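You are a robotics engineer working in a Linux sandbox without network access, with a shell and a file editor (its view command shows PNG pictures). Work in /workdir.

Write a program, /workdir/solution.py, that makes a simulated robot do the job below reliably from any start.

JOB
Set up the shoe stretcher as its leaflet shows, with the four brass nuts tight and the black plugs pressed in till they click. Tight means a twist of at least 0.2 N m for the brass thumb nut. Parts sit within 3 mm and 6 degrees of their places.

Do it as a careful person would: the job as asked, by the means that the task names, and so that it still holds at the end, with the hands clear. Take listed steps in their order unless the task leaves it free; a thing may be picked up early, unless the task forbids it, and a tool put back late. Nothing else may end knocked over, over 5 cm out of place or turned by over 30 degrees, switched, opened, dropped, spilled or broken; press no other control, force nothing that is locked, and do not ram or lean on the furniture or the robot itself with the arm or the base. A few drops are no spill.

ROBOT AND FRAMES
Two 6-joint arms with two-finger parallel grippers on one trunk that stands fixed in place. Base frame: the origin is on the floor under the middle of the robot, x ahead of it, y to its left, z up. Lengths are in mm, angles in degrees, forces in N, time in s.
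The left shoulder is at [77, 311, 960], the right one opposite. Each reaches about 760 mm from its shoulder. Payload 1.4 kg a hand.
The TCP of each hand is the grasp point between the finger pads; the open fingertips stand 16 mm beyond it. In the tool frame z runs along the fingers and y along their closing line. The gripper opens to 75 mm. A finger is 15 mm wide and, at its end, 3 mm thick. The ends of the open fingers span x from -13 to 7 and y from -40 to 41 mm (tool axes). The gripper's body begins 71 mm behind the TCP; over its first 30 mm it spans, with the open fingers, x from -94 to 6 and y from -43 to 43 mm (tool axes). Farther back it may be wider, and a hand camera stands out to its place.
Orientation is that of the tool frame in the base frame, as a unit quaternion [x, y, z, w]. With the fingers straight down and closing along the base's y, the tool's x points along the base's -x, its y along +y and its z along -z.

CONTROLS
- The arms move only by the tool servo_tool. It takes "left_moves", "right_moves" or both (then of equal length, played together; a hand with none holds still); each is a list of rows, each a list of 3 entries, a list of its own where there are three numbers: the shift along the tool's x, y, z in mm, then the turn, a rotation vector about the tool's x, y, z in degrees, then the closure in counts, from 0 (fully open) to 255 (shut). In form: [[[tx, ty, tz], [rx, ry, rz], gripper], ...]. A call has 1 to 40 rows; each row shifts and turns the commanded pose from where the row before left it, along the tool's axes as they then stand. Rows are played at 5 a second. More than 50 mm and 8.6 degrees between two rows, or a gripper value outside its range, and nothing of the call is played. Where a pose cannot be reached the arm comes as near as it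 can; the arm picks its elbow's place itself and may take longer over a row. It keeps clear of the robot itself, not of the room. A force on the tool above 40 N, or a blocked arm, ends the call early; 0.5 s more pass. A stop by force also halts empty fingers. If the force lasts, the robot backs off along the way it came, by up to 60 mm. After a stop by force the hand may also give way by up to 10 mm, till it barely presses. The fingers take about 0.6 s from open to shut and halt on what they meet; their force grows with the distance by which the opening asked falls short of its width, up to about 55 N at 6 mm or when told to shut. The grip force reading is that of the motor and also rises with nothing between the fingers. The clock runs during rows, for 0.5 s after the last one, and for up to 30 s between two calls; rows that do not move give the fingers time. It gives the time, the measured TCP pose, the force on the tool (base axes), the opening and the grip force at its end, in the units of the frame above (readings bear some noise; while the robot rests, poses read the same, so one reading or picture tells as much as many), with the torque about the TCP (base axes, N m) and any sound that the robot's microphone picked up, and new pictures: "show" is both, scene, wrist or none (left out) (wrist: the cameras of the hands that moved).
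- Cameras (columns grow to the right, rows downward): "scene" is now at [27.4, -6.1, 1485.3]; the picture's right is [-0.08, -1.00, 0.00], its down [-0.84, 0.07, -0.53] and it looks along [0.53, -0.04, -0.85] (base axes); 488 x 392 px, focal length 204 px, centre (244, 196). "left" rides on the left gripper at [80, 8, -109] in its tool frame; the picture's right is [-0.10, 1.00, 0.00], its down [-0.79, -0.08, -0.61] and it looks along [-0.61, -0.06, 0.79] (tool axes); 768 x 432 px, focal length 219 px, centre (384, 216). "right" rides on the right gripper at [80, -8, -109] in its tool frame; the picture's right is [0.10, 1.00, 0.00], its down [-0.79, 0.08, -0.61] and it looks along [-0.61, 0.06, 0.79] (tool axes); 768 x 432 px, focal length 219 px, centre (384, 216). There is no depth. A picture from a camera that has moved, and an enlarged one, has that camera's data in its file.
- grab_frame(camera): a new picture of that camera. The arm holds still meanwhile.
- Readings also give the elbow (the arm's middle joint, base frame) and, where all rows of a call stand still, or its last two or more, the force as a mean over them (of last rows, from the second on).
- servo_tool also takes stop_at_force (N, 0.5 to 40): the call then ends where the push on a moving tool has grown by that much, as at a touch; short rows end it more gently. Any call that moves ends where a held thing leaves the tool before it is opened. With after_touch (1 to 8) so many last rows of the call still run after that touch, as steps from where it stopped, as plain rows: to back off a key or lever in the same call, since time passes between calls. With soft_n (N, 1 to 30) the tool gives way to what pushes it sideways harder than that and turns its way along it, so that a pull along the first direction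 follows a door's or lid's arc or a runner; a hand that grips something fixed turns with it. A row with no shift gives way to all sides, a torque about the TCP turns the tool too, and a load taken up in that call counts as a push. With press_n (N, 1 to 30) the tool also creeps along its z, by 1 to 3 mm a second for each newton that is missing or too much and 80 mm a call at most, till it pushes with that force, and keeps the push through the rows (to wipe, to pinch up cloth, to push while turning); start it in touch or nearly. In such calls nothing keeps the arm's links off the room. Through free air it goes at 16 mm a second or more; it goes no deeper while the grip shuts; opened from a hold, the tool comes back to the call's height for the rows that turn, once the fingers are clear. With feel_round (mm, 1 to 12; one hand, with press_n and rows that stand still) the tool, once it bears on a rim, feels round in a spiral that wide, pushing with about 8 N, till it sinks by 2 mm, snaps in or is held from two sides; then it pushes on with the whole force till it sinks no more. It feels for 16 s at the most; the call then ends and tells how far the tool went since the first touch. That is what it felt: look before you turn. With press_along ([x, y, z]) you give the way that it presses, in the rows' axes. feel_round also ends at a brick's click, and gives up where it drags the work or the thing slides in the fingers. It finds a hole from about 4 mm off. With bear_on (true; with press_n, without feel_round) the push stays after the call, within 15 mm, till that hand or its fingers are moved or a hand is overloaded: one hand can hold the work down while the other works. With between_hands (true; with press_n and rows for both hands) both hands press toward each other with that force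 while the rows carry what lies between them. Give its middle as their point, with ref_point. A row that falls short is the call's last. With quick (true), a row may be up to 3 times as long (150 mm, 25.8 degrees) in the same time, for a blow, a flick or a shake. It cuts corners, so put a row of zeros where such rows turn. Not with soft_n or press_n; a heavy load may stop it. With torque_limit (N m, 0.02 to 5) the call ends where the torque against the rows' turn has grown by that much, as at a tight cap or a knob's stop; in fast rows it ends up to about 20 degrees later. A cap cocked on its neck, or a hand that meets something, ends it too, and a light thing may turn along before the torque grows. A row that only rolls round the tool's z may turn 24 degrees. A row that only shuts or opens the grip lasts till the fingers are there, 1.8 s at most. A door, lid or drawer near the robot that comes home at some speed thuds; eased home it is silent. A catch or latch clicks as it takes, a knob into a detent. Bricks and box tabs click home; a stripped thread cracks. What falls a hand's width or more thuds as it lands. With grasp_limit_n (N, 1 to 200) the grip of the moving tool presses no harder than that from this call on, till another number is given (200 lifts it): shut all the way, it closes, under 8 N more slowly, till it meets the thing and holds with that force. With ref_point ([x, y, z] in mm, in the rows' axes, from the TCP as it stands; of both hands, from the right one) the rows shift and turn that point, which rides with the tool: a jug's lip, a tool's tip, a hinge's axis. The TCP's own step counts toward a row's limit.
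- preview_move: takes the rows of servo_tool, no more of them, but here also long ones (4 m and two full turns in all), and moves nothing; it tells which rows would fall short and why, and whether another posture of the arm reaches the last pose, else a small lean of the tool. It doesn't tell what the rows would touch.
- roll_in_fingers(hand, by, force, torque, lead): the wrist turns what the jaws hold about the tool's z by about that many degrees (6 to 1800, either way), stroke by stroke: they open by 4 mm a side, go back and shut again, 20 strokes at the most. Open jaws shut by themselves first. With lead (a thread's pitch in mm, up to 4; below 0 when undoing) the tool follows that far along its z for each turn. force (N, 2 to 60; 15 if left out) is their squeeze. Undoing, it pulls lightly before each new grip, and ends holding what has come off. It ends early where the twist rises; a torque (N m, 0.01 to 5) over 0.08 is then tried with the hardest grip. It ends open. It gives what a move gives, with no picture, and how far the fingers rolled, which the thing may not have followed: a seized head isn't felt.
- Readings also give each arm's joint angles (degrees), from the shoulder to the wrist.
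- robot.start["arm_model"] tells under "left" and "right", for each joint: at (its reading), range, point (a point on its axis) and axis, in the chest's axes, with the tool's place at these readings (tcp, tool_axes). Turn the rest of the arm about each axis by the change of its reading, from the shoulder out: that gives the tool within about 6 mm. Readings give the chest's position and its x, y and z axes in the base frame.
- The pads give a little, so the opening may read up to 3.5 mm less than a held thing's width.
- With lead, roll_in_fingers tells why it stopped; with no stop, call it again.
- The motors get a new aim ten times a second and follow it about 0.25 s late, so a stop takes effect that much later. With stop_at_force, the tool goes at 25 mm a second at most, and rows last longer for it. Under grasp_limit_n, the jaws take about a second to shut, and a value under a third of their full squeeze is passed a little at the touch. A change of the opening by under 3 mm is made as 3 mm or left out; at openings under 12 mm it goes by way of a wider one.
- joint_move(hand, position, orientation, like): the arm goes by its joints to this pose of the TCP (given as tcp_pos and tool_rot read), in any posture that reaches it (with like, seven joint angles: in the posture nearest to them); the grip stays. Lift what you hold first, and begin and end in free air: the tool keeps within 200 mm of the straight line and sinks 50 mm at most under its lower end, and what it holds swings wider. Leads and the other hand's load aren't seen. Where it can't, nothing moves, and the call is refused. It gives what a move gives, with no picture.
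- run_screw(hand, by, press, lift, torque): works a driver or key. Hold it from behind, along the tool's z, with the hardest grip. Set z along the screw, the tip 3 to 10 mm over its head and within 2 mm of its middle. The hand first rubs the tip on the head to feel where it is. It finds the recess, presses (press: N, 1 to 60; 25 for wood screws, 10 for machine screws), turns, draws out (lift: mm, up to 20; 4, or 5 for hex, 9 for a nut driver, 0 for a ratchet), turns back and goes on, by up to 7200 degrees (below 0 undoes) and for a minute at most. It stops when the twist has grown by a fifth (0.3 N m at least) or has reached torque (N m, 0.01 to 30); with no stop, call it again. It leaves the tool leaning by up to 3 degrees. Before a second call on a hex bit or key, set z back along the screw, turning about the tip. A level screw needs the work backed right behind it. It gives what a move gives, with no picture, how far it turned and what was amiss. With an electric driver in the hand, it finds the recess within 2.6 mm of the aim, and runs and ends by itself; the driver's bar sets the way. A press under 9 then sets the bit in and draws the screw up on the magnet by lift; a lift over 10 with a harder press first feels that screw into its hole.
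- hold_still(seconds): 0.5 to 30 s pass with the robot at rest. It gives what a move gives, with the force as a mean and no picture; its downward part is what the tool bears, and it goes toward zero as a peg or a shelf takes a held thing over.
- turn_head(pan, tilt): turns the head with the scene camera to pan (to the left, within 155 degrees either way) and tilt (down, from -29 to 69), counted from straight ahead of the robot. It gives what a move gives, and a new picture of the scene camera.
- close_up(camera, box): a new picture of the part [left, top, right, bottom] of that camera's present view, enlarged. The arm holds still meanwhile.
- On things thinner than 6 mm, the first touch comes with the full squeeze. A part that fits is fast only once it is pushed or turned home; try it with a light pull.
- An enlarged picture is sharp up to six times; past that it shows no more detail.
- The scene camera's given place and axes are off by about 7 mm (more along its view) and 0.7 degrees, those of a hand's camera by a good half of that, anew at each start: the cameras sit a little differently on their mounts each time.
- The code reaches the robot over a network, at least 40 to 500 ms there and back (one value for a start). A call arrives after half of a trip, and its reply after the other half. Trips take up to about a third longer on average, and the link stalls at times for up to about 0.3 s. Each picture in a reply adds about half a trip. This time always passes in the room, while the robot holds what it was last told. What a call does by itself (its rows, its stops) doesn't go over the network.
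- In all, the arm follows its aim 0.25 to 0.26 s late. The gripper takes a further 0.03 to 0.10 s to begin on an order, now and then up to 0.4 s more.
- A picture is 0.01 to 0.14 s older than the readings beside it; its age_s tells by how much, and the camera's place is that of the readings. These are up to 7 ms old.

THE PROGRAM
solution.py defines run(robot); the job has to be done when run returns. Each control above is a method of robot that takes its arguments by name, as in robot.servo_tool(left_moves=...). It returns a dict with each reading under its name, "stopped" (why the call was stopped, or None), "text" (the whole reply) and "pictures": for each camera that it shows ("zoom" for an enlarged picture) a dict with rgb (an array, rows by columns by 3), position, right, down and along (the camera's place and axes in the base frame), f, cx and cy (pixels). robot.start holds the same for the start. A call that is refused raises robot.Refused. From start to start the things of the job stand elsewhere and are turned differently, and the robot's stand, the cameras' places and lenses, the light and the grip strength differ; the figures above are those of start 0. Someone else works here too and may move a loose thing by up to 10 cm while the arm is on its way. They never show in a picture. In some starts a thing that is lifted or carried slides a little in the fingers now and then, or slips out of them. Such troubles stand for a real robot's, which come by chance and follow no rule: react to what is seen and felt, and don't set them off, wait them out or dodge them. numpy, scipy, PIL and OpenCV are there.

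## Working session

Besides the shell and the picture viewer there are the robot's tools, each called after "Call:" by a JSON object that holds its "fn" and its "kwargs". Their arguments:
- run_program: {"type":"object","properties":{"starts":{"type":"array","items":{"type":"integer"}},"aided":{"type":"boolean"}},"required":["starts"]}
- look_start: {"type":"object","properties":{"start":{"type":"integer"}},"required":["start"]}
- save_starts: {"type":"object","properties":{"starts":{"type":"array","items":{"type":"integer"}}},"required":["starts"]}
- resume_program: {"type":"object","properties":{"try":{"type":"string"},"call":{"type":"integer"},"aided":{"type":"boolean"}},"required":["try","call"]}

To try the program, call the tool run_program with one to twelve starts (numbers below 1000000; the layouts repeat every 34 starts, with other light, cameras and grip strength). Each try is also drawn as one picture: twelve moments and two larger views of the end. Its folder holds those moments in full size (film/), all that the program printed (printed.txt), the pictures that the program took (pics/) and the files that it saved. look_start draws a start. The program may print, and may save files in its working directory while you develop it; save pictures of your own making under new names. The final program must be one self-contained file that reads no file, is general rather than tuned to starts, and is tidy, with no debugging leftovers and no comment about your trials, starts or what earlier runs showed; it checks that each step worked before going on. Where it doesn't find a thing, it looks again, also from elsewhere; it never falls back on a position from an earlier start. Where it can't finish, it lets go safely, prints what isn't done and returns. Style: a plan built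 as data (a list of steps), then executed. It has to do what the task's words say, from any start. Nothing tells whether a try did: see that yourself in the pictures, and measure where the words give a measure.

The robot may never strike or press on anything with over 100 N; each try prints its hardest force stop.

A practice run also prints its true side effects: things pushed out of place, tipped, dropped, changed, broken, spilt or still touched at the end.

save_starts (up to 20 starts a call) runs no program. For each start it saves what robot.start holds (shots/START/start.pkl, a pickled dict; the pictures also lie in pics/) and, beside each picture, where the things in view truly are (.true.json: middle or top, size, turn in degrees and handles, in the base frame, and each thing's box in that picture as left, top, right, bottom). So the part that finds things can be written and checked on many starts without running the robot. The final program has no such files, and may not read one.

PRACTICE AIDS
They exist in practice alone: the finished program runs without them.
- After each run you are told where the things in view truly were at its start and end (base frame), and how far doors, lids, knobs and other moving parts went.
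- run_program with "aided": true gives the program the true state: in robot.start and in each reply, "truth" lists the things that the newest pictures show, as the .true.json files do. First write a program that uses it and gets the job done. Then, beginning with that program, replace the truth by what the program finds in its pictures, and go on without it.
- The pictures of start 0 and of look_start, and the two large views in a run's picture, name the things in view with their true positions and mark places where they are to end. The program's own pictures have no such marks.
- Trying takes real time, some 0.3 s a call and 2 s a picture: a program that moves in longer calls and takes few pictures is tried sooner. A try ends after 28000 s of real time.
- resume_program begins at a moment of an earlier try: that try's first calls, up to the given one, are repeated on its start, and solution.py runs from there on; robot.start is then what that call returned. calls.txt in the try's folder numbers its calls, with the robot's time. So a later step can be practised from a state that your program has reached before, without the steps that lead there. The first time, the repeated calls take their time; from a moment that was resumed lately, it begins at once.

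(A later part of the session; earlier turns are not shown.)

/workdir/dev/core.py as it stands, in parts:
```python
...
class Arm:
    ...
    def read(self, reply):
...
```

```bash
cd /workdir && cat src/c_vision.py; cat dev/lab.py dev/stub.py; head -60 runs/086_start205/notes.txt
```

```text
# ---------------------------------------------------------------- vision


class View:
    """A picture with its lens, white-balanced."""

    def __init__(self, picture, white=None):
        raw = np.asarray(picture["rgb"])
        self.f, self.centre = picture["f"], np.array([picture["cx"], picture["cy"]]) - .5
        self.size = np.array(raw.shape[1::-1])
        self.white = white_of(raw) if white is None else white
        self.rgb = cv2.GaussianBlur(raw.astype(np.float32), (0, 0), .7) / np.float32(self.white)
        u, _, v = np.linalg.svd(np.array([picture["right"], picture["down"], picture["along"]]).T)
        self.given = frame(u @ v, picture["position"])

    def pixels(self, points):
        return self.f * points[..., :2] / np.maximum(points[..., 2:], 1e-3) + self.centre

    def shows(self, points, margin=4):
        pixels = self.pixels(points)
        return (points[..., 2] > 10) & (pixels > margin).all(-1) & (pixels < self.size - 1 - margin).all(-1)

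    def sample(self, pixels):
        pixels = pixels.astype(np.float32)
        return cv2.remap(self.rgb, pixels[..., 0], pixels[..., 1], cv2.INTER_LINEAR, borderMode=cv2.BORDER_REPLICATE)


def white_of(rgb):
    colours = cv2.blur(rgb, (3, 3))[::3, ::3].reshape(-1, 3).astype(float)
    colours = colours[colours.max(1) < 250]
    colours = colours[colours.min(1) >= np.percentile(colours.min(1), 85)]
    return np.median(colours / colours.mean(1, keepdims=True), 0)


def tones(rgb):
    """Hue and saturation."""
    total = rgb.sum(-1) + 12
    a, b = (rgb[..., 0] - rgb[..., 1]) / total, (rgb[..., 1] - rgb[..., 2]) / total
    return np.degrees(np.arctan2(b, a)), np.hypot(a, b)


# Bands of hue with soft ends, and the saturations from which each begins to count and counts in full.
HUES = {"red": [(-45, -25, 12, 22, .04, .11)], "wood": [(24, 36, 62, 70, .04, .10)],
        "brown": [(4, 12, 34, 46, .03, .08)], "blue": [(-165, -150, -105, -90, .06, .16)],
        "brass": [(45, 60, 95, 110, .15, .25), (72, 82, 102, 115, .06, .11)]}


def likeness(stuff, rgb):
    hue, saturation = tones(rgb)
    if stuff in HUES:
        return np.max([np.minimum(ramp(hue, a, b), ramp(hue, d, c)) * ramp(saturation, pale, full)
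                       for a, b, c, d, pale, full in HUES[stuff]], 0)
    if stuff == "steel":
        return ramp(saturation, .17, .06)
    return -1.6 * np.log(rgb.max(-1) + 8)


def find_edges(view, stuff, pixels, normals, reach):
    """How far along its normal each point has an edge with stuff on the inner side, and how clearly."""
    w = 3
    steps = np.arange(-reach - w, reach + w + 1.)
    rgb = view.sample(pixels[:, None] + steps[:, None] * normals[:, None])
    change = np.linalg.norm(rgb[:, w + 1:1 - w] - rgb[:, w - 1:-w - 1], axis=-1)
    contrast = change / (rgb[:, w:-w].mean(-1) + 30)
    if stuff == "grey":
        clear = ramp(contrast, 0, .3)
    elif stuff == "brass":
        clear = 1.2 * np.sqrt(contrast)
    else:
        sums = np.cumsum(np.pad(likeness(stuff, rgb), ((0, 0), (1, 0))), 1)
        k = np.arange(w, len(steps) - w)
        clear = np.minimum((sums[:, k] - sums[:, k - w] - sums[:, k + w + 1] + sums[:, k + 1]) / w, 1)
    steps, rows = steps[w:-w], np.arange(len(pixels))
    k = (clear * (1 - .4 * (steps / reach) ** 2)).argmax(1)
    strength = ramp(clear[rows, k], .2, .6)
    k = np.clip((change * (np.abs(steps - steps[k][:, None]) <= 1)).argmax(1), 1, len(steps) - 2)
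    a, b, c = change[rows, k - 1], change[rows, k], change[rows, k + 1]
    return steps[k] + np.clip(.5 * (a - c) / np.minimum(a - 2 * b + c, -1e-3), -.6, .6), strength


def visible_edges(view, shape, pose, cover):
    """The shape's outline and hole rims that the view should show, by stuff; cover: (shape, pose) in the way."""
    eye = inv(pose)[:3, 3]
    groups = [(solid.stuff, solid.outline(eye)) for solid in shape.solids]
    groups += [("hole", rim) for rim in shape.rims(eye)]
    stuffs = np.concatenate([np.full(len(group[0]), stuff, "U5") for stuff, group in groups])
    owner = np.concatenate([np.full(len(group[0]), i) for i, (_, group) in enumerate(groups)])
    points, along, out, length = (np.concatenate(column) for column in zip(*(group for _, group in groups)))
    keep = view.shows(at(pose, points))
    keep &= (stuffs != "steel") | (out[:, 2] > -.5)
    for i, solid in enumerate(shape.solids if len(shape.solids) > 1 else ()):
        test = keep & (owner != i) & (stuffs != "hole")
        keep[test] = ~solid.hides(eye, points[test], .4)
        if solid.stuff == "black":
            keep[test & keep] = ~solid.hides(eye, eye + 2 * (points[test & keep] - eye), .4)
    for other, other_pose in cover:
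        into = inv(other_pose) @ pose
        for solid in other.solids:
            keep[keep] = ~solid.hides(at(into, eye), at(into, points[keep]), 1.)
    return stuffs[keep], points[keep], along[keep], out[keep], length[keep]


class Fit:
    """A pose of a shape in a camera: what the picture tells of it, and how much of the outline bears it out."""

    def __init__(self, pose, told=np.zeros((6, 6)), share=0., length=0., holes=0.):
        self.pose, self.told, self.share, self.length, self.holes = pose, told, share, length, holes


def track(view, shape, guess, doubt, cover=(), widths=(6, 3, 1.5, 1)):
    """Fits the shape's pose in the camera to the picture's edges, searching within widths (mm) in turn."""
    pose, prior, fit = guess, np.linalg.inv(doubt), Fit(guess)
    for width in widths:
        stuffs, points, along, out, length = visible_edges(view, shape, pose, cover)
        if len(points) < 6:
            return Fit(pose)
        seen = at(pose, points)
        normals = np.cross(seen, along @ pose[:3, :3].T)
        normals = unit(normals[:, :2] * np.sign((normals * (out @ pose[:3, :3].T)).sum(1))[:, None])
        pixels, scale = view.pixels(seen), view.f / seen[:, 2]
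        strength = np.zeros(len(points))
        for stuff in np.unique(stuffs):
            k = stuffs == stuff
            reach = min(width, 4 if stuff == "hole" else 8 if stuff == "steel" else width) * np.median(scale[k])
            cue = "brass" if shape is SHAPES["nut"] else stuff
            offset, strength[k] = find_edges(view, cue, pixels[k], normals[k], int(np.clip(reach, 2, 60)))
            pixels[k] += offset[:, None] * normals[k]
        strength *= (stuffs != "steel") | (width <= 8)
        length = length * np.linalg.norm(np.cross(unit(seen), along @ pose[:3, :3].T), axis=1)
        noise = np.hypot(.35, scale * max(.2, width / 5))
        weight = strength * length / np.where(stuffs == "red", 12, np.where(np.isin(stuffs, ("hole", "steel")), 3, 6))
        for _ in range(4):
            seen = at(pose, points)
            miss = ((pixels - view.pixels(seen)) * normals).sum(1)
            pull = np.c_[normals, -(normals * seen[:, :2]).sum(1) / seen[:, 2]] * view.f / seen[:, 2:] @ pose[:3, :3]
            slope = np.c_[pull, np.radians(np.cross(points, pull))]
            trust = weight / noise ** 2 / (1 + (miss / noise / 2) ** 2) ** 2
            told = slope.T @ (trust[:, None] * slope)
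            strayed = untwist(inv(guess) @ pose)
            pose = pose @ twist(np.linalg.solve(told + prior, slope.T @ (trust * miss) - prior @ strayed))
        agree = length * (strength > .3) * (np.abs(miss) < .6 + np.where(stuffs == "brass", .9, .5) * scale)
        rims = np.isin(stuffs, ("hole", "steel"))
        share = agree.sum() / length.sum()
        fit = Fit(pose, told, share, agree.sum(), agree[rims].sum() / length[rims].sum() if rims.any() else share)
    return fit
"""dev harness: overlays, logs, checkpoints"""
import os
os.environ.setdefault("OMP_NUM_THREADS","1"); os.environ.setdefault("OPENBLAS_NUM_THREADS","1")
import core as K, numpy as np, cv2, pickle, copy, time, traceback
from core import *
np.set_printoptions(precision=1,suppress=True,linewidth=220)
N=[0]; LOG=[]; OV={"on":True}
def note(*w): print(N[0],*[("%.2f"%x if isinstance(x,float) else x) for x in w],file=open("notes.txt","a"))
K.note=note
_call=K.Link.call
KNOWN=("left_","right_","chest","head","right joints","left joints","text","stopped","pictures","clock","stops so far")
def call(s,control,**kw):
    r=_call(s,control,**kw); N[0]+=1
    LOG.append({k:v for k,v in r.items() if k!="pictures"}|dict(n=N[0],call=control,kw=kw,cmd={h:a.command.copy() for h,a in s.arms.items()},q={h:a.q for h,a in s.arms.items()}))
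    if r.get("stopped"): note("   !",control,r["stopped"])
    x={k:v for k,v in r.items() if not k.startswith(KNOWN) and not(isinstance(v,str) and v=="" and (k=="taken" or "f, cx" in k))}
    if x: note("   +",x)
    return r
K.Link.call=call
_track=K.track
def track(view,shape,guess,doubt,cover=(),*a,**k):
    f=_track(view,shape,guess,doubt,cover,*a,**k)
    kind=[k_ for k_,v in SHAPES.items() if v is shape]
    if kind and kind[0] in OV.get("dump",()) and view.size[0]<1000:
        os.makedirs("views",exist_ok=True); v=copy.copy(view); v.rgb=v.rgb.astype(np.float16); pickle.dump((kind[0],v,f.pose,cover[:1],f.share),open(f"views/{N[0]:04d}.pkl","wb"))
    if not OV["on"] or view.size[0]>1000: return f
    if OV.get("view") is not view: OV.update(view=view,im=np.uint8(np.clip(view.rgb[...,::-1]/255,0,1)**.7*255).copy(),n=N[0])
    im=OV["im"]
    for pose,col in ((guess,(0,0,255)),(f.pose,(0,255,0))):
        for u in view.pixels(at(pose,visible_edges(view,shape,pose,cover)[1])).round().astype(int): im[u[1]:u[1]+(2 if col[1] else 1),u[0]:u[0]+(2 if col[1] else 1)]=col
    os.makedirs("ov",exist_ok=True); cv2.putText(im,str(OV["n"]),(3,16),0,.6,(255,0,255),2); cv2.imwrite(f"ov/{OV['n']:04d}.jpg",im,[1,88]); return f
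K.track=track
def save(): pickle.dump(LOG,open("log.pkl","wb"))
def keep(name,job,extra=None):
    for l in job.link.lenses.values(): l.rgb=None
    r=job.link.robot; job.link.robot=None; os.makedirs("ck",exist_ok=True); pickle.dump((job,extra,N[0]),open(f"ck/{name}.pkl","wb")); job.link.robot=r; note("CHECKPOINT",name)
def back(path,robot):
    job,extra,N[0]=pickle.load(open("/workdir/runs/"+path+".pkl","rb")); job.link.robot=robot; return job,extra
def upgrade(J):
    """bring an older checkpoint up to date"""
    for a in J.arms:
        if not hasattr(a,"shunned"): a.shunned=[]
        c=a.calibration
        if not hasattr(c,"tie"):
            k=Calibration(c.sign,c.base); k.views,k.finger_views=c.views,c.finger_views; [k.solve() for _ in range(4)]; a.calibration=k
    if not hasattr(J.room,"bare"): J.room.bare=J.room.table&(J.room.clutter<=TABLE); J.room.upset=set()
    for p in J.room.parts:
        p.kind=p.kind.replace("spare bar","plug stand")
        if not hasattr(p,"ambiguous"): p.ambiguous=p.kind=="plug"
    return J
def txt():
    r=LOG[-1]; note("     TEXT",[l for l in r["text"].split("\n") if l.split(":")[0] not in r])
def go(robot,ck=None,first=0,last=99):
    """run the plan from a checkpoint, keeping one after every step"""
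    try:
        if ck:
            J,i=back(ck,robot); J.__class__=Job; upgrade(J); first=first or i+1
        else: J=Job(robot)
        for i,step in list(enumerate(PLAN))[first:last+1]:
            t=time.process_time(); ok=J.do(step); note("STEP",i,step.title,ok,"clock %.0f cpu %.0f"%(max([l.get("clock",0) for l in LOG[-9:]]+[0]),time.process_time()-t))
            if not ok: print("FAILED",i,step.title); break
            keep(f"s{i}",J,i)
        else: print("DONE")
        J.withdraw()
    except Exception: traceback.print_exc(file=__import__("sys").stdout)
    save()
def auto(robot,cases):
    """cases: (run, step of checkpoint, last step); picks the one whose moment this is"""
    def gap(c):
        L=pickle.load(open(f"/workdir/runs/{c[0]}/log.pkl","rb")); n=[int(l.split()[0]) for l in open(f"/workdir/runs/{c[0]}/notes.txt") if l.strip().endswith(f"CHECKPOINT s{c[1]}")][0]
        r=[x for x in L if x["n"]<=n and "left_tcp_pos" in x][-1]
        return abs(r["clock"]-robot.start.get("clock",0))
    c=min(cases,key=gap); print("case",c,gap(c)); go(robot,f"{c[0]}/ck/s{c[1]}",last=c[2])
import sys; sys.path.insert(0,"/workdir/dev")
from lab import *
def run(robot):
    go(robot)
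12 STEP 0 find the plate and the parts True clock 0 cpu 14
12 CHECKPOINT s0
15 plate 0.93 0.95 851.57 [-11.7  10.6   2.7  -0.6  -1.7   1.6]
17 plate 0.89 0.81 831.94 [-0.1  0.7  0.4  0.  -0.2 -0. ]
19 plate 0.79 0.72 696.36 [ 0.9  0.1  0.6 -0.1 -0.  -0.2]
21 plate 0.83 0.72 695.73 [ 1.1  0.8  0.2  0.   0.  -0.3]
23 plate 0.96 0.89 653.87 [-0.  -1.  -0.4  0.  -0.2 -0. ]
25 plate 0.94 0.85 815.47 [-0.4  0.6  0.2 -0.1 -0.1 -0. ]
27 plate 0.94 0.97 572.09 [-0.6 -0.6 -0.4  0.1 -0.1  0. ]
29 plate 0.75 0.57 558.91 [ 0.3 -0.5 -0.3  0.1 -0.1 -0. ]
29 STEP 1 calibrate the left hand True clock 59 cpu 2
29 CHECKPOINT s1
33 plate 0.52 0.09 456.25 [-2.2 34.2 -3.8  0.4 -6.6  0.9]
35 plate 0.52 0.01 482.03 [-0.  -5.2 -4.6  0.3 -1.5 -0.6]
37 plate 0.37 0.01 320.06 [ 2.7  0.5 -0.2 -0.1  0.2  0.4]
39 plate 0.37 0.06 294.32 [-0.5 -2.1 -1.6  0.4 -0.1  0.1]
41 plate 0.52 0.04 348.41 [-1.5 -2.9 -0.5  0.6 -0.   0.2]
43 plate 0.42 0.04 360.65 [-0.5  0.1  4.2  0.4 -0.1  0.3]
45 plate 0.41 0.41 99.39 [ 0.5 -3.9  1.6  0.7  0.1  0.3]
47 plate 0.47 0.02 338.37 [0.3 1.9 2.5 0.1 0.4 0.2]
47 TROUBLE calibrate the right hand the right hand's camera could not be calibrated
50 plate 0.51 0.08 485.30 [-0.8  0.4  0.7  0.2 -0.1 -0.1]
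52 plate 0.47 0.02 409.88 [-0.4  0.1  0.4 -0.2 -0.2 -0.2]
54 plate 0.30 0.02 259.70 [ 0.7  1.4  1.1 -0.1  0.4  0.1]
56 plate 0.37 0.05 295.02 [-0.3 -1.8 -1.5  0.3  0.   0.1]
58 plate 0.52 0.03 348.05 [-0.3 -0.5  0.1  0.2  0.1  0.1]
60 plate 0.40 0.03 346.74 [ 0.2 -0.9  3.6  0.4 -0.   0.3]
62 plate 0.31 0.31 74.19 [ 1.4 -2.9  1.1  0.5  0.3  0.2]
64 plate 0.46 0.04 328.97 [0.5 2.1 2.3 0.  0.4 0.2]
64 TROUBLE calibrate the right hand the right hand's camera could not be calibrated
67 plate 0.50 0.08 482.52 [-0.3  0.2  0.7  0.1 -0.  -0. ]
69 plate 0.48 0.01 422.31 [-0.6  0.3  0.2 -0.1 -0.2 -0.1]
71 plate 0.31 0.02 260.22 [ 0.7  1.6  1.  -0.2  0.3  0.1]
73 plate 0.36 0.05 289.95 [-0.4 -2.1 -1.5  0.3 -0.   0.1]
75 plate 0.53 0.04 354.25 [-0.3 -0.3  0.1  0.1  0.1  0.1]
77 plate 0.39 0.04 333.17 [-0.  -0.5  3.5  0.5  0.1  0.2]
79 plate 0.31 0.31 72.84 [ 1.5 -2.6  1.1  0.4  0.3  0.2]
81 plate 0.47 0.04 339.37 [0.5 2.2 2.2 0.1 0.4 0.2]
81 TROUBLE calibrate the right hand the right hand's camera could not be calibrated
84 plate 0.50 0.07 478.10 [-0.1  0.3  0.4  0.1 -0.  -0.1]
86 plate 0.46 0.01 402.75 [-0.7  0.5  0.  -0.1 -0.2 -0.1]
88 plate 0.31 0.02 267.40 [ 0.9  1.5  1.  -0.2  0.3  0.2]
90 plate 0.35 0.04 277.55 [-0.3 -1.8 -1.5  0.3 -0.1  0.1]
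92 plate 0.52 0.05 348.33 [-0.2 -0.   0.1  0.1  0.1  0.1]
94 plate 0.39 0.04 338.48 [-0.1 -0.4  3.6  0.6  0.1  0.2]
96 plate 0.31 0.31 74.00 [ 1.7 -2.6  1.   0.5  0.3  0.2]
98 plate 0.46 0.04 330.14 [0.6 2.  1.9 0.  0.4 0.2]
98 TROUBLE calibrate the right hand the right hand's camera could not be calibrated
101 plate 0.49 0.06 473.54 [-0.2  0.3  0.5  0.   0.  -0.1]
103 plate 0.45 0.01 396.80 [-0.5  0.6  0.3 -0.1 -0.1 -0.1]
105 plate 0.31 0.01 265.41 [ 1.5  1.6  0.9 -0.3  0.4  0.3]
107 plate 0.37 0.05 295.96 [-0.6 -2.1 -1.9  0.3  0.   0.1]
109 plate 0.52 0.03 346.74 [-0.1 -0.2  0.2  0.1  0.1  0.1]
111 plate 0.36 0.04 313.56 [-0.4  0.   3.2  0.6  0.3  0.1]
113 plate 0.27 0.27 65.73 [ 1.4 -2.7  0.9  0.5  0.3  0.3]
115 plate 0.46 0.04 329.89 [ 0.5  2.4  2.  -0.   0.4  0.2]
115 TROUBLE calibrate the right hand the right hand's camera could not be calibrated
118 plate 0.50 0.06 475.52 [-0.2  0.2  0.4  0.1 -0.  -0.1]
120 plate 0.48 0.02 424.35 [-0.6  0.4  0.1 -0.1 -0.2 -0.1]
122 plate 0.31 0.03 265.49 [ 1.1  2.   1.2 -0.3  0.4  0.2]
```

```bash
cd /workdir && python3 - <<'E'
import glob,re,numpy as np
rows=[];first=[]
for f in sorted(glob.glob("runs/*/notes.txt")):
    t=open(f).read().split("\n")
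    if not any("STEP 0" in l for l in t[:5]): continue
    k=0;step=1
    for l in t:
        if "STEP 2" in l: break
        if "STEP 1" in l: k=0
        m=re.match(r"(\d+) plate (\S+) (\S+) (\S+) \[(.*)\]",l)
        if m:
            r=(f.split("/")[1],k,float(m[2]),float(m[3]),float(m[4]),np.array(m[5].split(),float)); rows.append(r); k+=1
rows=[r for r in rows if int(r[0][:3])>=40]
print(len(rows))
F=[r for r in rows if r[1]==0]
print("first",len(F))
for r in sorted(F,key=lambda r:r[3])[:15]: print(r)
print(np.percentile([np.abs(r[5]) for r in F],[50,90,99,100],axis=0))
R=[r for r in rows if r[1]>0 and "205" not in r[0]]
print(np.percentile([r[2] for r in R],[0,1,5,10,50]),np.percentile([r[3] for r in R],[0,1,5,10,50]))
for r in sorted(R,key=lambda r:r[3])[:15]: print(r)
E
ls runs/086_start205 runs/086_start205/pics | head -40
```

```text
2218
first 272
('086_start171', 0, 0.3, 0.0, 268.94, array([  5.8, -29.5,  -9.7,  -2.4,  -3. ,   0.5]))
('050_start15', 0, 0.33, 0.03, 343.73, array([  8.7,  36.7, -32.9,   3.5,  -2.1,  -1.7]))
('086_start205', 0, 0.52, 0.09, 456.25, array([-2.2, 34.2, -3.8,  0.4, -6.6,  0.9]))
('055_start18', 0, 0.9, 0.61, 819.16, array([ 3.4, 12.8, -6.4, -1.5, -2.2, -1.1]))
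('078_start77', 0, 0.92, 0.61, 866.03, array([-6.1, -8.8,  1.3, -0.4,  3. , -1.9]))
('073_start71', 0, 0.93, 0.62, 897.54, array([  7.5, -15.9,  -1.7,   1.2,   1.1,  -2.3]))
('049_start2', 0, 0.92, 0.63, 876.69, array([ -4.3, -11.3,  -5.7,  -0.6,  -0.6,  -2.8]))
('057_start33', 0, 0.8, 0.63, 761.42, array([ 8.3, -8.5, -5.1, -0.3,  1.5, -0. ]))
('060_start31', 0, 0.92, 0.63, 872.35, array([-1.5, 21.7, -3.1, -0.3, -2.7, -1.3]))
('072_start18', 0, 0.91, 0.63, 829.69, array([ 3.8, 13.2, -6.4, -1.4, -2.2, -1.1]))
('056_start22', 0, 0.9, 0.64, 848.83, array([-1.8,  5.5,  1.2, -0.4,  1.6, -0.7]))
('057_start28', 0, 0.88, 0.64, 761.84, array([-8. , 12.9, -5. ,  0.5, -3. ,  2.6]))
('060_start33', 0, 0.81, 0.64, 766.21, array([ 8.3, -8. , -5.5, -0.1,  1.5, -0.1]))
('071_start50', 0, 0.93, 0.64, 925.45, array([-6.6, -0. , -2.1, -0. , -3.1, -0.4]))
('078_start78', 0, 0.92, 0.64, 865.13, array([ 7.1, -8. , -6.6,  0.1, -0.3,  0.3]))
[[ 6.1    7.1    3.4    0.7    1.7    1.6  ]
 [14.19  17.33   8.8    2.39   4.48   3.49 ]
 [19.967 28.932 13.264  3.329  6.5    4.329]
 [27.    36.7   32.9    3.5    6.6    5.2  ]]
[0.15 0.7  0.75 0.76 0.91] [0.08   0.3843 0.46   0.51   0.75  ]
('050_start15', 1, 0.15, 0.08, 143.25, array([ 3.6,  6.7, 18.3,  2.5, -1.8, -1.7]))
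('055_start17', 3, 0.76, 0.27, 743.16, array([-0.5,  0.7, -0.7,  0.1, -0.2,  0.1]))
('071_start51', 3, 0.76, 0.3, 715.41, array([ 0.1, -0.5, -0.9,  0.1, -0.2,  0.1]))
('049_start4', 3, 0.78, 0.32, 775.46, array([-0.6,  0.6, -0.2, -0.3, -0.3,  0.4]))
('060_start33', 3, 0.77, 0.35, 698.67, array([ 0.5, -0.4, -0.1, -0.1,  0.1,  0.1]))
('071_start58', 3, 0.74, 0.35, 636.48, array([ 0.2,  0. , -0.9, -0. , -0.1,  0. ]))
('071_start57', 3, 0.82, 0.36, 812.73, array([-0. ,  0. ,  0.5, -0.2, -0.1,  0.2]))
('056_start22', 3, 0.8, 0.37, 787.31, array([ 0.4, -0.3, -0.6,  0. , -0.2,  0.2]))
('071_start48', 3, 0.81, 0.37, 807.97, array([-0.8,  0.8,  0.1,  0. , -0.2, -0. ]))
('073_start60', 3, 0.76, 0.37, 666.33, array([-0.6,  0.8,  0.3,  0. ,  0. , -0.1]))
('078_start103', 3, 0.74, 0.37, 604.33, array([-1.6, -0.2, -0.5, -0. , -0. ,  0.1]))
('078_start74', 3, 0.78, 0.37, 644.66, array([-0.3,  0.5,  0.4, -0.2,  0.1,  0.1]))
('086_start263', 7, 0.67, 0.37, 520.51, array([ 0.9,  0.3, -0.4, -0.1, -0.1, -0.1]))
('053_start6', 3, 0.78, 0.38, 646.96, array([-0.8,  0.4,  0.7, -0.2, -0.1,  0.1]))
('053_start7', 3, 0.79, 0.38, 678.5, array([-0.1,  0.7,  0.2, -0.1, -0. , -0.1]))
runs/086_start205:
calls.txt
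ck
film
film.png
log.pkl
notes.txt
ov
pics
printed.txt
solution.py

runs/086_start205/pics:
000_left.json
000_left.png
000_right.json
000_right.png
000_scene.json
000_scene.png
004_scene.json
004_scene.png
005_scene.json
005_scene.png
006_zoom.json
006_zoom.png
007_zoom.json
007_zoom.png
008_zoom.json
008_zoom.png
009_zoom.json
009_zoom.png
010_zoom.json
010_zoom.png
011_zoom.json
011_zoom.png
012_zoom.json
012_zoom.png
013_zoom.json
013_zoom.png
018_left.json
```

```bash
cd /workdir && cat src/i_hands.py | head -330
```

```text
# ---------------------------------------------------------------- handling

# Readings of the twist on a nut (N m), which include up to 0.2 of the joints' friction: the aim, and the least.
FIRM, TIGHT = .58, .46
# The cost of a grasp above which it pays to move other parts out of its way.
AWKWARD = 19.


class Hold:
    """A part in a hand; grasp is the tool's pose in the part's frame."""

    def __init__(self, arm, part, grasp):
        self.arm, self.part, self.grasp, self.width = arm, part, grasp, arm.gap + 1
        self.taken, self.source = resting(part.kind, 0, 0, 0) @ grasp, arm.tool()

    def pose(self):
        return self.arm.tool() @ inv(self.grasp)

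    def laying_grasp(self):
        """The grasp to lay the part down with: the hand leans as when it took it, if the part will then settle flat."""
        pose = self.taken @ inv(self.grasp)
        if lean(pose @ inv(RESTING[self.part.kind])) > (10 if self.part.kind == "plug" else 25):
            return self.grasp
        sunk = max(TABLE - at(pose, self.part.shape.points)[:, 2].min(), 0)
        return inv(resting(self.part.kind, *spot(self.part.kind, pose))) @ shift(z=sunk) @ self.taken


class Hands(Eyes):
    """Picks parts up, sets them down and fits them; aim is the arm and tool pose being worked toward."""

    hold = aim = None

    def move(self, arm, tool, step=8., rest=2):
        stopped = arm.line(shift(*-arm.bias) @ tool, step, rest=rest)
        if stopped:
            raise Trouble(stopped)

    def follow(self, arm, tools, press=0., **options):
        path = arm.calibration.joints(shift(*-arm.bias) @ tools)
        return arm.send(arm.lead(path) + arm.yielding(path, tools[0, :3, 3], press * DOWN), **options)

    def sink(self, arm, tool, height, tolerance):
        """Comes straight down to a pose from this height, until the miss (along, across the fingers, up) is small."""
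        across = turn("z", heading(tool @ turn("z", 90)) - 90)[:3, :3]
        for tries in range(8):
            if tries or arm.tool()[2, 3] < tool[2, 3] + height - 6:
                self.move(arm, shift(z=height) @ tool, 12, 1)
            self.move(arm, tool, 6, 3)
            miss = arm.tool()[:3, 3] - tool[:3, 3]
            note("sink", miss @ across, arm.bias)
            if 0 < miss[2] < 3.5 and arm.force[2] > 10:
                miss[2] = 0
            if tries and miss[2] > 3.5 and arm.force[2] > 7:
                raise Trouble("the fingers have come down on something")
            arm.correct(miss)
            if (np.abs(miss @ across) < np.multiply(tolerance, 1 + tries / 10)).all():
                return
        raise Trouble("the hand did not get to its place")

    def best_tool(self, arm, part, pose, grasp, width, seated=False):
        tables = best_spin(arm, self.room.relief(part), part.kind, pose[None], grasp[None], width, seated)
        return [table[0, 0] for table in tables]

    def handiest(self, parts):
        return min(parts, key=lambda part: grip_costs(self.room, self.room.relief(part), part).min())

    def choose(self, kind, seat):
        """The loose part of this kind that is easiest to bring to the seat."""
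        if self.room.lost or not self.room.loose(kind):
            self.search(kind)
        parts = self.room.loose(kind)
        if len(parts) == 1:
            return parts[0]
        return min(parts, key=lambda part: Route(self.room, self.room.relief(part), part, seat).cost
                   + np.linalg.norm(part.middle() - seat[:3, 3]) / 200)

    def approach(self, part, goal):
        """Brings a hand over the part and looks at it there; gives the route that it is to take, or a drag."""
        looked = None
        for looks in range(9):
            reluctance = [0 if looked in (None, arm) else 2.5 * looks for arm in self.arms]
            move = best_move(self.room, self.room.relief(part), part, goal, reluctance)
            note("route", part.kind, move.arm.name, move.cost, getattr(move, "way", None), getattr(move, "firm", None))
            if move.cost > AWKWARD and goal.ndim == 2 and looks < 5 and self.clear_round(part, goal, move.cost):
                looked = None
            elif not np.isfinite(move.cost):
                if not self.find_again(part) and looks:
                    self.resurvey()
                    raise Trouble(f"no way to grip the {part.kind} was found")
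            elif looked is move.arm:
                self.aim = move.arm, move.tool
                return move
            else:
                looked = move.arm if self.inspect(part, move) else None
        raise Trouble(f"no hand settled on the {part.kind}")

    def inspect(self, part, move):
        """Looks at a part with the hand that is to take it; tells whether that has settled where it lies."""
        arm, tool = self.aim = move.arm, move.tool
        arm.set_grip(max(move.gap, 25))
        heights = np.arange(HOVER + 90 * ramp(-tool[2, 0], .3, .82), 19, -10)
        back = unit((arm.shoulder() - part.middle()) * (1, 1, 0)) * 30 * ramp(arm.calibration.joints(tool)[2], 65, 35)
        q = arm.calibration.joints(shift(*back[:2], heights) @ tool)
        q = q[hand_room(arm, self.room.relief(), q, arm.gap, NOTHING) > 0]
        if len(q):
            self.travel(arm, q[0], rest=3)
        if not len(q) or not self.see_loose(arm, part):
            return not self.find_again(part)
        if part.ambiguous:
            self.find_again(part)
            part.ambiguous = False
            return False
        return True

    def clear_round(self, part, seat, cost):
        """Moves one of the loose parts that keep the hands from a part; tells whether there was one."""
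        others = in_the_way(self.room, part, seat, cost)
        note("in the way", [other.kind for other in others])
        if others:
            self.move_aside(self.handiest(others), [zone(part.middle(), 190)])
        return bool(others)

    def move_aside(self, part, more):
        """Lays a loose part in a place that leaves room for these things (shape, pose)."""
        stops = self.room.stops(self.room.relief(part, more=more), part.kind)
        for _ in range(6 if len(stops) else 0):
            move = self.approach(part, stops)
            if not isinstance(move, Drag):
                self.pick(part, move)
                return self.set_down(move.stops, move.rest)
            self.drag(part, move)
        raise Trouble(f"the {part.kind} could not be moved aside")

    def drag(self, part, drag):
        arm, tool = drag.arm, drag.tool
        arm.set_grip(0, rest=5)
        self.travel(arm, arm.calibration.joints(shift(z=25) @ tool), rest=1)
        self.sink(arm, shift(z=7) @ tool, 18, (1.6, 1.6, 2.5))
        self.move(arm, shift(z=-2) @ tool, 4)
        start = arm.tool()
        note("drag from", start[:3, 3] - tool[:3, 3], arm.force)
        steps = np.linspace(0, 1, int(np.linalg.norm(drag.way) / 4))[:, None]
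        path = arm.calibration.joints(shift(*(steps * drag.way).T) @ start)
        points = at(start, (0, 0, 16)) + steps * drag.way
        force = 3.5 * DOWN + 1.5 * unit(drag.way)
        arm.send(arm.lead(path) + [arm.yielding(q, point, force) for q, point in zip(path, points)])
        note("dragged", arm.tool()[:3, 3] - start[:3, 3], arm.force)
        part.pose, part.ambiguous = shift(*(arm.tool() - start)[:2, 3]) @ part.pose, part.kind == "plug"
        self.move(arm, shift(z=30) @ arm.tool(), 6)

    def pick(self, part, route):
        arm, tool, gap, small = route.arm, route.tool, route.gap, part.kind in ("plug", "nut")
        depth = at(part.pose, part.shape.points)[:, 2].max() - at(tool, (0, 0, 16))[2] + 9
        if abs(arm.gap - gap) > 1.5:
            arm.set_grip(gap)
        self.travel(arm, arm.calibration.joints(shift(z=max(HOVER, depth + 15)) @ tool), rest=1)
        self.sink(arm, shift(z=depth) @ tool, 18, (3, (gap - route.width) / 4, 3))
        self.sink(arm, tool, depth, (1.8, 1.3, 1.5) if small else (4, 3, 2))
        grasp = route.grasp @ twist(untwist(inv(tool) @ arm.tool()) * (1, 0, 1, 0, 1, 0))
        arm.set_grip(0, rest=10, grasp_limit_n=6)
        note("touched", arm.gap)
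        arm.set_grip(0, rest=6, grasp_limit_n=200)
        note("gripped", arm.gap, route.width)
        if arm.gap < .6 * min(route.width, GRASPS[part.kind].width.min()) - 2:
            self.let_go(arm, gap)
            raise Trouble(f"the {part.kind} was missed")
        self.hold, part.tip = Hold(arm, part, grasp), np.eye(4)
        self.move(arm, shift(z=25) @ arm.tool(), rest=3)

    def check_hold(self, seat):
        """Measures how the part lies in the hand, from higher up if need be; tells whether it is seen there."""
        hold = self.hold
        seen = self.see_held(hold.arm, hold.part, hold.grasp)
        if seen is None:
            self.carry(shift(z=catches(hold.part.kind, seat)[0] + 60) @ hold.pose())
            seen = self.see_held(hold.arm, hold.part, hold.grasp)
        if seen is not None:
            hold.grasp = seen
        return seen is not None

    def fetch(self, part, seat):
        """Gets a part into a hand, ready to fit; gives the seat as turned for that hand, and the opening there."""
        for _ in range(8):
            route = self.approach(part, seat)
            if isinstance(route, Drag):
                self.drag(part, route)
                continue
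            self.pick(part, route)
            hold = self.hold
            if self.check_hold(seat):
                cost, tool, gap = self.best_tool(hold.arm, part, shift(z=2) @ seat, hold.grasp, hold.width, True)
                note("fit cost", cost)
                if route.firm and cost < route.rest.min(initial=np.inf) + 3:
                    return shift(*seat[:3, 3]) @ turn("z", heading(tool @ inv(hold.grasp))), gap
            self.set_down(route.stops, route.rest)
        raise Trouble(f"the {part.kind} could not be held the right way")

    def bring_in(self):
        """Rakes the parts that lie beyond the hands' reach near enough to be gripped."""
        if self.room.lost:
            self.search()
        for part in sorted(self.room.loose(*NEEDED), key=self.room.remoteness):
            if self.room.remoteness(part) > REACH:
                self.find_again(part)
            for _ in range(10 if self.room.remoteness(part) > REACH else 0):
                rake = self.room.remoteness(part) > NEAR and best_rake(self.room, part)
                if not rake:
                    break
                if rake.met:
                    places = part.middle() + rake.way, *at(rake.path[::6], [(-70, 0, 0)])[:, 0]
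                    self.move_aside(self.handiest(rake.met), [zone(place, 130) for place in places])
                else:
                    self.rake(part, rake)

    def rake(self, part, planned):
        """Takes the toe half, and sweeps the part in with it if the hold allows that."""
        route = self.approach(planned.toe, planned.path[0])
        if isinstance(route, Drag):
            return self.drag(planned.toe, route)
        self.pick(planned.toe, route)
        seen = self.check_hold(planned.path[0])
        rake = Rake(self.room, part, planned.toe, self.hold.grasp)
        note("rake", seen, rake.cost, planned.cost, rake.way, [other.kind for other in rake.met])
        if not (seen and rake.arm is route.arm and rake.cost < planned.cost + 8 and not rake.met):
            return self.set_down(route.stops, route.rest)
        tools = rake.path @ self.hold.grasp
        self.carry(shift(z=HOVER) @ rake.path[0])
        self.sink(rake.arm, tools[0], HOVER, (5, 3, 3))
        self.follow(rake.arm, tools[1:])
        note("raked", rake.arm.tool()[:3, 3] - tools[-1, :3, 3], rake.arm.force)
        part.pose, part.ambiguous = shift(*rake.way) @ part.pose, part.kind == "plug"
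        self.move(rake.arm, shift(*-8 * unit(rake.way)[:2], HOVER) @ rake.arm.tool(), 5)
        self.set_down(more=[zone(part.middle(), 90)])
        self.find_again(part)

    def make_room(self, kind, coming):
        """Moves the loose parts of a kind that the coming ones (kind, seat) would shut in."""
        if self.room.lost:
            self.search(kind)
        more = [(SHAPES[other], seat) for other, seat in coming]
        for part in self.room.loose(kind):
            now = grip_costs(self.room, self.room.relief(part), part).min()
            if grip_costs(self.room, self.room.relief(part, more=more), part).min() > now + 3:
                self.move_aside(part, more)

    def carry(self, pose):
        hold = self.hold
        q = hold.arm.calibration.joints(pose @ hold.grasp)
        self.travel(hold.arm, q, at(inv(hold.grasp), SURFACES[hold.part.kind]), hold.part, rest=3)

    def let_go(self, arm, gap):
        arm.set_grip(gap)
        self.hold = None
        self.move(arm, shift(z=HOVER) @ arm.tool(), 6)

    def set_down(self, stops=(), rest=0., more=()):
        """Lays the held part at the stop from which its way on is cheapest, or else anywhere clear of more things."""
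        arm, part, relief = self.hold.arm, self.hold.part, self.room.relief(self.hold.part)
        if not len(stops):
            stops = self.room.stops(self.room.relief(part, more=more), part.kind)
            rest = np.minimum(stop_costs(self.room, relief, part.kind, stops), AWKWARD)
        grasp = self.hold.laying_grasp()
        tables = best_spin(arm, relief, part.kind, shift(z=3) @ stops, grasp[None], self.hold.width)
        cost, tools, gaps = (table[:, 0] for table in tables)
        k = (cost + rest + np.linalg.norm(tools[:, :2, 3] - arm.tool()[:2, 3], axis=1) / 1000).argmin()
        note("set down", cost[k], (cost + rest)[k], np.array(spot(part.kind, stops[k])))
        if not np.isfinite(cost[k]):
            return self.tip_off()
        self.aim = arm, tools[k]
        self.carry(shift(z=HOVER) @ tools[k] @ inv(self.hold.grasp))
        self.move(arm, shift(z=-5) @ tools[k], 5)
        note("laid", untwist(inv(tools[k]) @ arm.tool()), arm.force)
        part.pose = resting(part.kind, *spot(part.kind, arm.tool() @ inv(grasp)))
        arm.send([arm.q], rest=1)
        self.let_go(arm, gaps[k])

    def put_back(self):
        """Lays the held part down where it was taken."""
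        hold = self.hold
        self.carry(shift(z=HOVER) @ hold.source @ inv(hold.grasp))
        self.move(hold.arm, hold.source, 5)
        self.let_go(hold.arm, hold.width + 10)
        self.room.lose(hold.part)

    def tip_off(self):
        """Lets go of a part that cannot be laid flat, low over the table and leaning toward its proper side."""
        hold, arm, part, relief = self.hold, self.hold.arm, self.hold.part, self.room.relief(self.hold.part)
        costs, heights = releases(arm, part.kind, hold.grasp, hold.width)
        best = np.argsort(costs)[:40:2]
        spots = np.array([shift(x, y, TABLE) @ turn("z", np.arange(0, 360, 20.))
                          for x, y in self.room.free_spots(relief, 30, 10)]).reshape(-1, 1, 4, 4)
        poses = spots @ shift(z=heights[best]) @ leaning(part.kind, DOWNS[best])
        cost = assess(arm, relief, poses @ hold.grasp, hold.width)[0]
        cost += ROOM_COST[relief.room(at(poses, SURFACES[part.kind]), 0, 0)]
        cost += costs[best] + np.arange(len(spots))[:, None] / 60
        if not np.isfinite(cost).any():
            raise Trouble(f"there is no place to lay the {part.kind}")
        k = np.unravel_index(cost.argmin(), cost.shape)
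        note("tip off", cost[k], DOWNS[best[k[1]]], heights[best[k[1]]], float(LIES[part.kind].turns[best[k[1]]]), DOWNS[best[k[1]]] @ hold.grasp[:3, :3])
        self.aim = arm, poses[k] @ hold.grasp
        self.carry(shift(z=HOVER) @ poses[k])
        self.move(arm, shift(z=-5) @ poses[k] @ hold.grasp, 5)
        part.pose, self.hold = hold.pose(), None
        self.room.upset.add(part.kind)
        for more in (8, 20):
            arm.set_grip(hold.width + more, rest=6)
        self.move(arm, shift(z=15) @ arm.tool() @ shift(z=-45), 4)
        self.find_again(part, fallen=True)

    def push(self, arm, point, forces, rest=3):
        """Presses down with these forces in turn at a point of the hand; the reason if the robot stopped.

        Far out the push leans away from the wrist, which is too soft to bear it otherwise."""
        lever = point - arm.calibration.frames(arm.q)[3][:3, 3]
        slope = lever[:2] / -lever[2]
        way = np.r_[unit(slope) * np.clip(np.linalg.norm(slope) - .16, 0, .3), -1]
        return arm.send([arm.q + arm.yielding(arm.q, point, force * way) for force in forces], rest=rest)

    def shake(self, pose, strength):
        """Bears down on the held part while rocking it sideways and about its upright axis."""
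        arm, place = self.hold.arm, self.hold.pose()[:3, 3]
        phase = np.linspace(0, 4 * np.pi, 33)[1:]
        ways = np.where(phase[:, None] <= 2 * np.pi, (1, 0, 0), (0, 1, 0))
        sideways = (3.5 + strength) * np.sin(phase)[:, None] * ways
        poses = shift(*place) @ turn("z", (1 + .8 * strength) * np.sin(1.5 * phase)) @ frame(pose[:3, :3], (0, 0, 0))
        path = arm.calibration.joints(poses @ self.hold.grasp)
        leads = [arm.yielding(q, place, force + (3 + strength) * DOWN) for q, force in zip(path, sideways)]
        stopped = arm.send(arm.lead(path) + leads, rest=1)
```

```bash
cd /workdir && sed -n 330,560p src/i_hands.py; grep -n "see_plate" src/*; ls runs/086_start205/pics | sed -n 30,70p; sed -n 1,50p runs/086_start205/calls.txt | cut -c1-100
```

```text
        stopped = arm.send(arm.lead(path) + leads, rest=1)
        if stopped:
            raise Trouble(stopped)

    def look_again(self):
        """Measures anew where the hand is and how the part lies in it."""
        hold = self.hold
        self.see_plate(hold.arm, hold.arm.look())
        seen = self.see_held(hold.arm, hold.part, hold.grasp)
        if seen is None:
            raise Trouble(f"the {hold.part.kind} is not seen in the hand")
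        hold.grasp = seen

    def thread_on(self, seat):
        """Lowers the held part until it has caught its first pin or hole."""
        hold, arm, top, hunt = self.hold, self.hold.arm, catches(self.hold.part.kind, seat)[0], Hunt()
        self.aim = arm, seat @ hold.grasp
        self.carry(shift(z=top + 20) @ seat)
        for tries in range(30):
            aim = shift(*hunt.aim()) @ seat
            if tries % 5 == 0:
                self.look_again()
                low = shift(z=8) @ seat @ hold.grasp
                if np.isinf(assess(arm, self.room.relief(hold.part), low[None], hold.width - 4, top + 8)[0][0]):
                    raise Trouble(f"the {hold.part.kind} has turned in the fingers")
                self.move(arm, shift(z=top + 16) @ aim @ hold.grasp, 12, 1)
            self.move(arm, shift(z=top - 5.5) @ aim @ hold.grasp, 5)
            miss = hold.pose()[:3, 3] - aim[:3, 3]
            note("peck", miss - (0, 0, top), hunt.aim(), arm.bias, untwist(inv(aim) @ hold.pose())[3:], arm.force)
            if miss[2] < top - 2.6 - ramp(np.linalg.norm(miss[:2]), 1.5, 3.5):
                return
            hunt.missed(miss[:2] + hunt.aim())
            arm.correct(miss * (1, 1, 0))
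            self.move(arm, shift(*hunt.aim(), top + 16) @ seat @ hold.grasp, 12, 3 if tries % 5 == 4 else 1)
        raise Trouble(f"the {hold.part.kind} did not catch")

    def work_down(self, seat, pitched):
        """Slides a part down its pins, shaking it where it sticks; gives the height left, if it is on them."""
        def height():
            return hold.pose()[2, 3] - seat[2, 3]

        hold, stuck = self.hold, 0
        while height() > 2.6 and stuck < 4:
            before = height()
            level = max([level for level in catches(hold.part.kind, seat) if level < before + 2.2] + [3])
            pose = pitched if level > 3 else seat
            if stuck:
                self.shake(pose, stuck)
            else:
                self.move(hold.arm, shift(z=level - 5.5) @ pose @ hold.grasp, 5)
            note("down", stuck, level, untwist(inv(seat) @ hold.pose()), hold.arm.force)
            if np.linalg.norm((hold.pose() - seat)[:2, 3]) > 5.5:
                return np.inf
            stuck = 0 if height() < level - 2.2 or height() < before - 2.5 and stuck else stuck + 1
        return height()

    def slide_on(self, kind, seat):
        """Fits a part over its pins."""
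        part = self.choose(kind, seat)
        seat, gap = self.fetch(part, seat)
        arm, pitched = self.hold.arm, seat @ turn("y", -3.5 * ("toe" in kind))
        for _ in range(4):
            self.thread_on(pitched)
            if self.work_down(seat, pitched) < 4:
                part.pose, part.fitted, grasp = seat, True, self.hold.grasp
                self.let_go(arm, gap)
                height = self.see_fitted(arm, part)
                if height < 4:
                    return
                part.pose, part.fitted = shift(z=height) @ seat, False
                self.travel(arm, arm.calibration.joints(shift(z=HOVER) @ part.pose @ grasp))
                self.sink(arm, part.pose @ grasp, HOVER, (3, 2, 2))
                arm.set_grip(0, rest=6)
                self.hold = Hold(arm, part, grasp)
            self.move(arm, shift(z=catches(kind, seat)[0] + 20 + (seat - self.hold.pose())[2, 3]) @ arm.tool())
        raise Trouble(f"the {kind} sticks on its pins")

    def touch_pose(self, point, without=None):
        """The arm and the tool's pose that best set the shut fingertips on a point."""
        tools, relief, choices = tips_on(point, range(-15, 50, 5)), self.room.relief(without), []
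        for arm in self.arms:
            for cost, tool, q in zip(assess(arm, relief, tools, 0.)[0], tools, arm.calibration.joints(tools)):
                if np.isfinite(cost):
                    choices.append((cost + 3 * np.linalg.norm(arm.yielding(q, point, DOWN)[3:]), arm, tool))
        if not choices:
            raise Trouble("no hand can get there")
        return min(choices, key=lambda choice: choice[0])[1:]

    def plug_in(self, kind, seat):
        """Stands a plug in its hole."""
        part = self.choose(kind, seat)
        seat, gap = self.fetch(part, seat)
        arm = self.hold.arm
        self.link.heard.clear()
        self.thread_on(seat)
        self.move(arm, shift(z=-1) @ seat @ self.hold.grasp, 5)
        note("in", untwist(inv(seat) @ self.hold.pose()), arm.force)
        part.pose, part.fitted = shift(z=2) @ seat, True
        self.let_go(arm, gap)
        self.see_fitted(arm, part)

    def clicked(self):
        return any("snap" in sound or "click" in sound for sound in self.link.heard)

    def press_home(self, kind, seat):
        """Presses a plug that stands in its hole until it clicks."""
        part = self.room.fitted(kind, seat)
        if self.clicked():
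            return
        arm, tool = self.aim = self.touch_pose(at(part.pose, (0, 0, 13)), part)
        self.travel(arm, arm.calibration.joints(shift(z=30) @ tool), rest=3)
        self.see_plate(arm, arm.look())
        view, doubt = self.close_look(arm, part, 10), spread(1.5, 1.5, .7, 1, 1, .01)
        fit = track(view, part.shape, inv(arm.camera()) @ part.pose, doubt, self.cover(arm, part)[:1], (4, 2.5, 1.5, 1))
        off = (arm.camera() @ fit.pose)[:3, 3] - part.pose[:3, 3]
        note("standing", fit.share, off)
        tool, top = shift(*off[:2]) @ tool, at(part.pose, (0, 0, 13))
        arm.set_grip(0, rest=5)
        self.sink(arm, shift(z=4) @ tool, 14, (1.8, 1.3, 2.5))
        self.move(arm, shift(z=-2) @ tool, 4)
        for force in (8, 13, 17, 20, 23, 26):
            stopped = self.push(arm, top, (force - 3, force))
            note("push", force, arm.tool()[:3, 3] - tool[:3, 3], arm.force)
            slid_off = tool[2, 3] - arm.tool()[2, 3] > 3.5 + force / 2
            if self.clicked() or stopped or slid_off:
                break
        self.push(arm, top, np.multiply((.6, .3, 0), max(arm.force[2], 0)), 0)
        self.move(arm, shift(z=30) @ tool)
        if not self.clicked():
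            raise Trouble("the plug did not click")
        part.pose = shift(z=-2) @ part.pose

    def longest_stroke(self, part, seat):
        """The arm and the tool's poses for the longest clockwise turn of a nut."""
        relief, choices = self.room.relief(part), []
        for arm in self.arms:
            yaws = arm.bearing(seat[:3, 3]) + np.arange(120, -121, -7.5)
            for tilt in (0, 8, 14, 20, 26, 32, 38):
                hand = hand_pose(0, tilt)
                grasp = shift(-at(hand, BITE)[0], 0, 5.5 - at(hand, [(-5, 0, 16), (6.5, 0, 16)])[:, 2].min()) @ hand
                tools = seat @ turn("z", yaws) @ grasp
                cost = assess(arm, relief, tools, 27., 30)[0]
                for run, in ndimage.find_objects(ndimage.label(cost < 2)[0]):
                    choices.append((len(cost[run]) - tilt / 4 - cost[run].sum() / 2, arm, tools[run]))
        _, arm, tools = max(choices, key=lambda choice: choice[0], default=(0, None, ()))
        if len(tools) < 7:
            raise Trouble("no hand can turn the nut")
        return arm, tools

    def grip_nut(self, arm, force):
        arm.set_grip(0, rest=6, grasp_limit_n=force)
        if not 22 < arm.gap < 29:
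            raise Trouble("the nut is not between the fingers")

    def run_down(self, arm, tools):
        """One stroke on a nut, and the way back; tells whether the nut has met resistance."""
        self.grip_nut(arm, 35)
        stopped = self.follow(arm, tools[1:], 2., torque_limit=.25)
        resists = arm.torque[2] > .35 or bool(stopped)
        note("stroke", stopped, arm.torque[2], arm.gap)
        arm.set_grip(38, rest=3)
        reached = np.abs(wrap(heading(tools) - heading(arm.tool()))).argmin()
        stopped = self.follow(arm, tools[reached::-1])
        if stopped:
            raise Trouble(stopped)
        note("back", arm.tool()[:3, 3] - tools[0, :3, 3], arm.bias)
        arm.correct(arm.tool()[:3, 3] - tools[0, :3, 3])
        return resists

    def wind_up(self, arm, tools):
        """Turns a nut on in small steps with the hardest grip; gives the highest twist that the motors read."""
        self.grip_nut(arm, 200)
        most = 0
        for tool in [tool @ twist(untwist(inv(tool) @ following) * part)
                     for tool, following in zip(tools[:6], tools[1:]) for part in (.5, 1)]:
            if self.follow(arm, tool[None]):
                raise Trouble("the arm stopped while tightening")
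            most = max(most, arm.torque[2])
            note("wind", arm.torque[2])
            if most > FIRM:
                break
        arm.set_grip(38, rest=3)
        return most

    def tighten(self, kind, seat):
        """Screws a nut down its post until it is tight."""
        part = self.room.fitted(kind, seat)
        arm, tools = self.longest_stroke(part, seat)
        self.aim = arm, tools[0]
        note("strokes", arm.name, len(tools), lean(tools[0]))
        arm.set_grip(40)
        self.travel(arm, arm.calibration.joints(shift(z=30) @ tools[0]), rest=3)
        self.see_plate(arm, arm.look())
        self.sink(arm, tools[0], 30, (2.5, 2.5, 2))
        for _ in range(int(4000 / (7.5 * len(tools))) + 2):
            if self.run_down(arm, tools):
                most = self.wind_up(arm, tools)
                if most > TIGHT:
                    break
                self.follow(arm, tools[6::-1])
        else:
            raise Trouble("the nut does not get tight")
        self.let_go(arm, 40)
        part.pose = seat
        if self.see_fitted(arm, part) > 4:
            raise Trouble("the nut is tight but not down")


class Hunt:
    """Where a pin or hole may be, given the places where a part has missed it."""

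    PLACES = np.stack(np.meshgrid(*[np.arange(-5, 5.1, .5)] * 2, indexing="ij"), -1)

    def __init__(self):
        self.chance = (1 + (self.PLACES ** 2).sum(-1) / 3) ** -2.5

    def missed(self, place):
        self.chance *= 1 - .8 * ramp(np.linalg.norm(self.PLACES - place, axis=-1), 1.8, .6)

    def aim(self):
        return self.PLACES.reshape(-1, 2)[ndimage.gaussian_filter(self.chance, 2).argmax()]
src/h_job.py:107:    def see_plate(self, arm, view, least=.3):
src/h_job.py:129:                good += self.see_plate(arm, view, .5)
src/i_hands.py:337:        self.see_plate(hold.arm, hold.arm.look())
src/i_hands.py:441:        self.see_plate(arm, arm.look())
src/i_hands.py:522:        self.see_plate(arm, arm.look())
020_left.png
023_left.json
023_left.png
025_left.json
025_left.png
028_left.json
028_left.png
030_left.json
030_left.png
033_left.json
033_left.png
035_left.json
035_left.png
042_right.json
042_right.png
044_right.json
044_right.png
047_right.json
047_right.png
049_right.json
049_right.png
052_right.json
052_right.png
054_right.json
054_right.png
057_right.json
057_right.png
059_right.json
059_right.png
063_right.json
063_right.png
066_right.json
066_right.png
068_right.json
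068_right.png
071_right.json
071_right.png
073_right.json
073_right.png
076_right.json
076_right.png
1 4.2 s servo_tool
2 7.5 s servo_tool
3 8.7 s turn_head
4 8.9 s grab_frame
5 9.1 s close_up
6 9.3 s close_up
7 9.5 s close_up
8 9.7 s close_up
9 9.9 s close_up
10 10.2 s close_up
11 10.4 s close_up
12 10.6 s close_up
13 25.8 s servo_tool
14 31.1 s servo_tool
15 31.3 s grab_frame
16 34.4 s servo_tool
17 34.5 s grab_frame
18 38.6 s servo_tool
19 38.7 s grab_frame
20 41.8 s servo_tool
21 41.9 s grab_frame
22 46.8 s servo_tool
23 46.9 s grab_frame
24 50.6 s servo_tool
25 50.7 s grab_frame
26 54.6 s servo_tool
27 54.8 s grab_frame
28 58.8 s servo_tool
29 59.0 s grab_frame
30 60.6 s servo_tool
31 66.0 s servo_tool
32 72.2 s servo_tool
33 72.3 s grab_frame
34 75.4 s servo_tool
35 75.5 s grab_frame
36 79.7 s servo_tool
37 79.8 s grab_frame
38 83.1 s servo_tool
39 83.2 s grab_frame
40 88.1 s servo_tool
41 88.2 s grab_frame
42 91.9 s servo_tool
43 92.1 s grab_frame
44 95.9 s servo_tool
45 96.1 s grab_frame
46 100.4 s servo_tool
47 100.5 s grab_frame
48 102.1 s servo_tool
49 105.4 s servo_tool
50 105.5 s grab_frame
```

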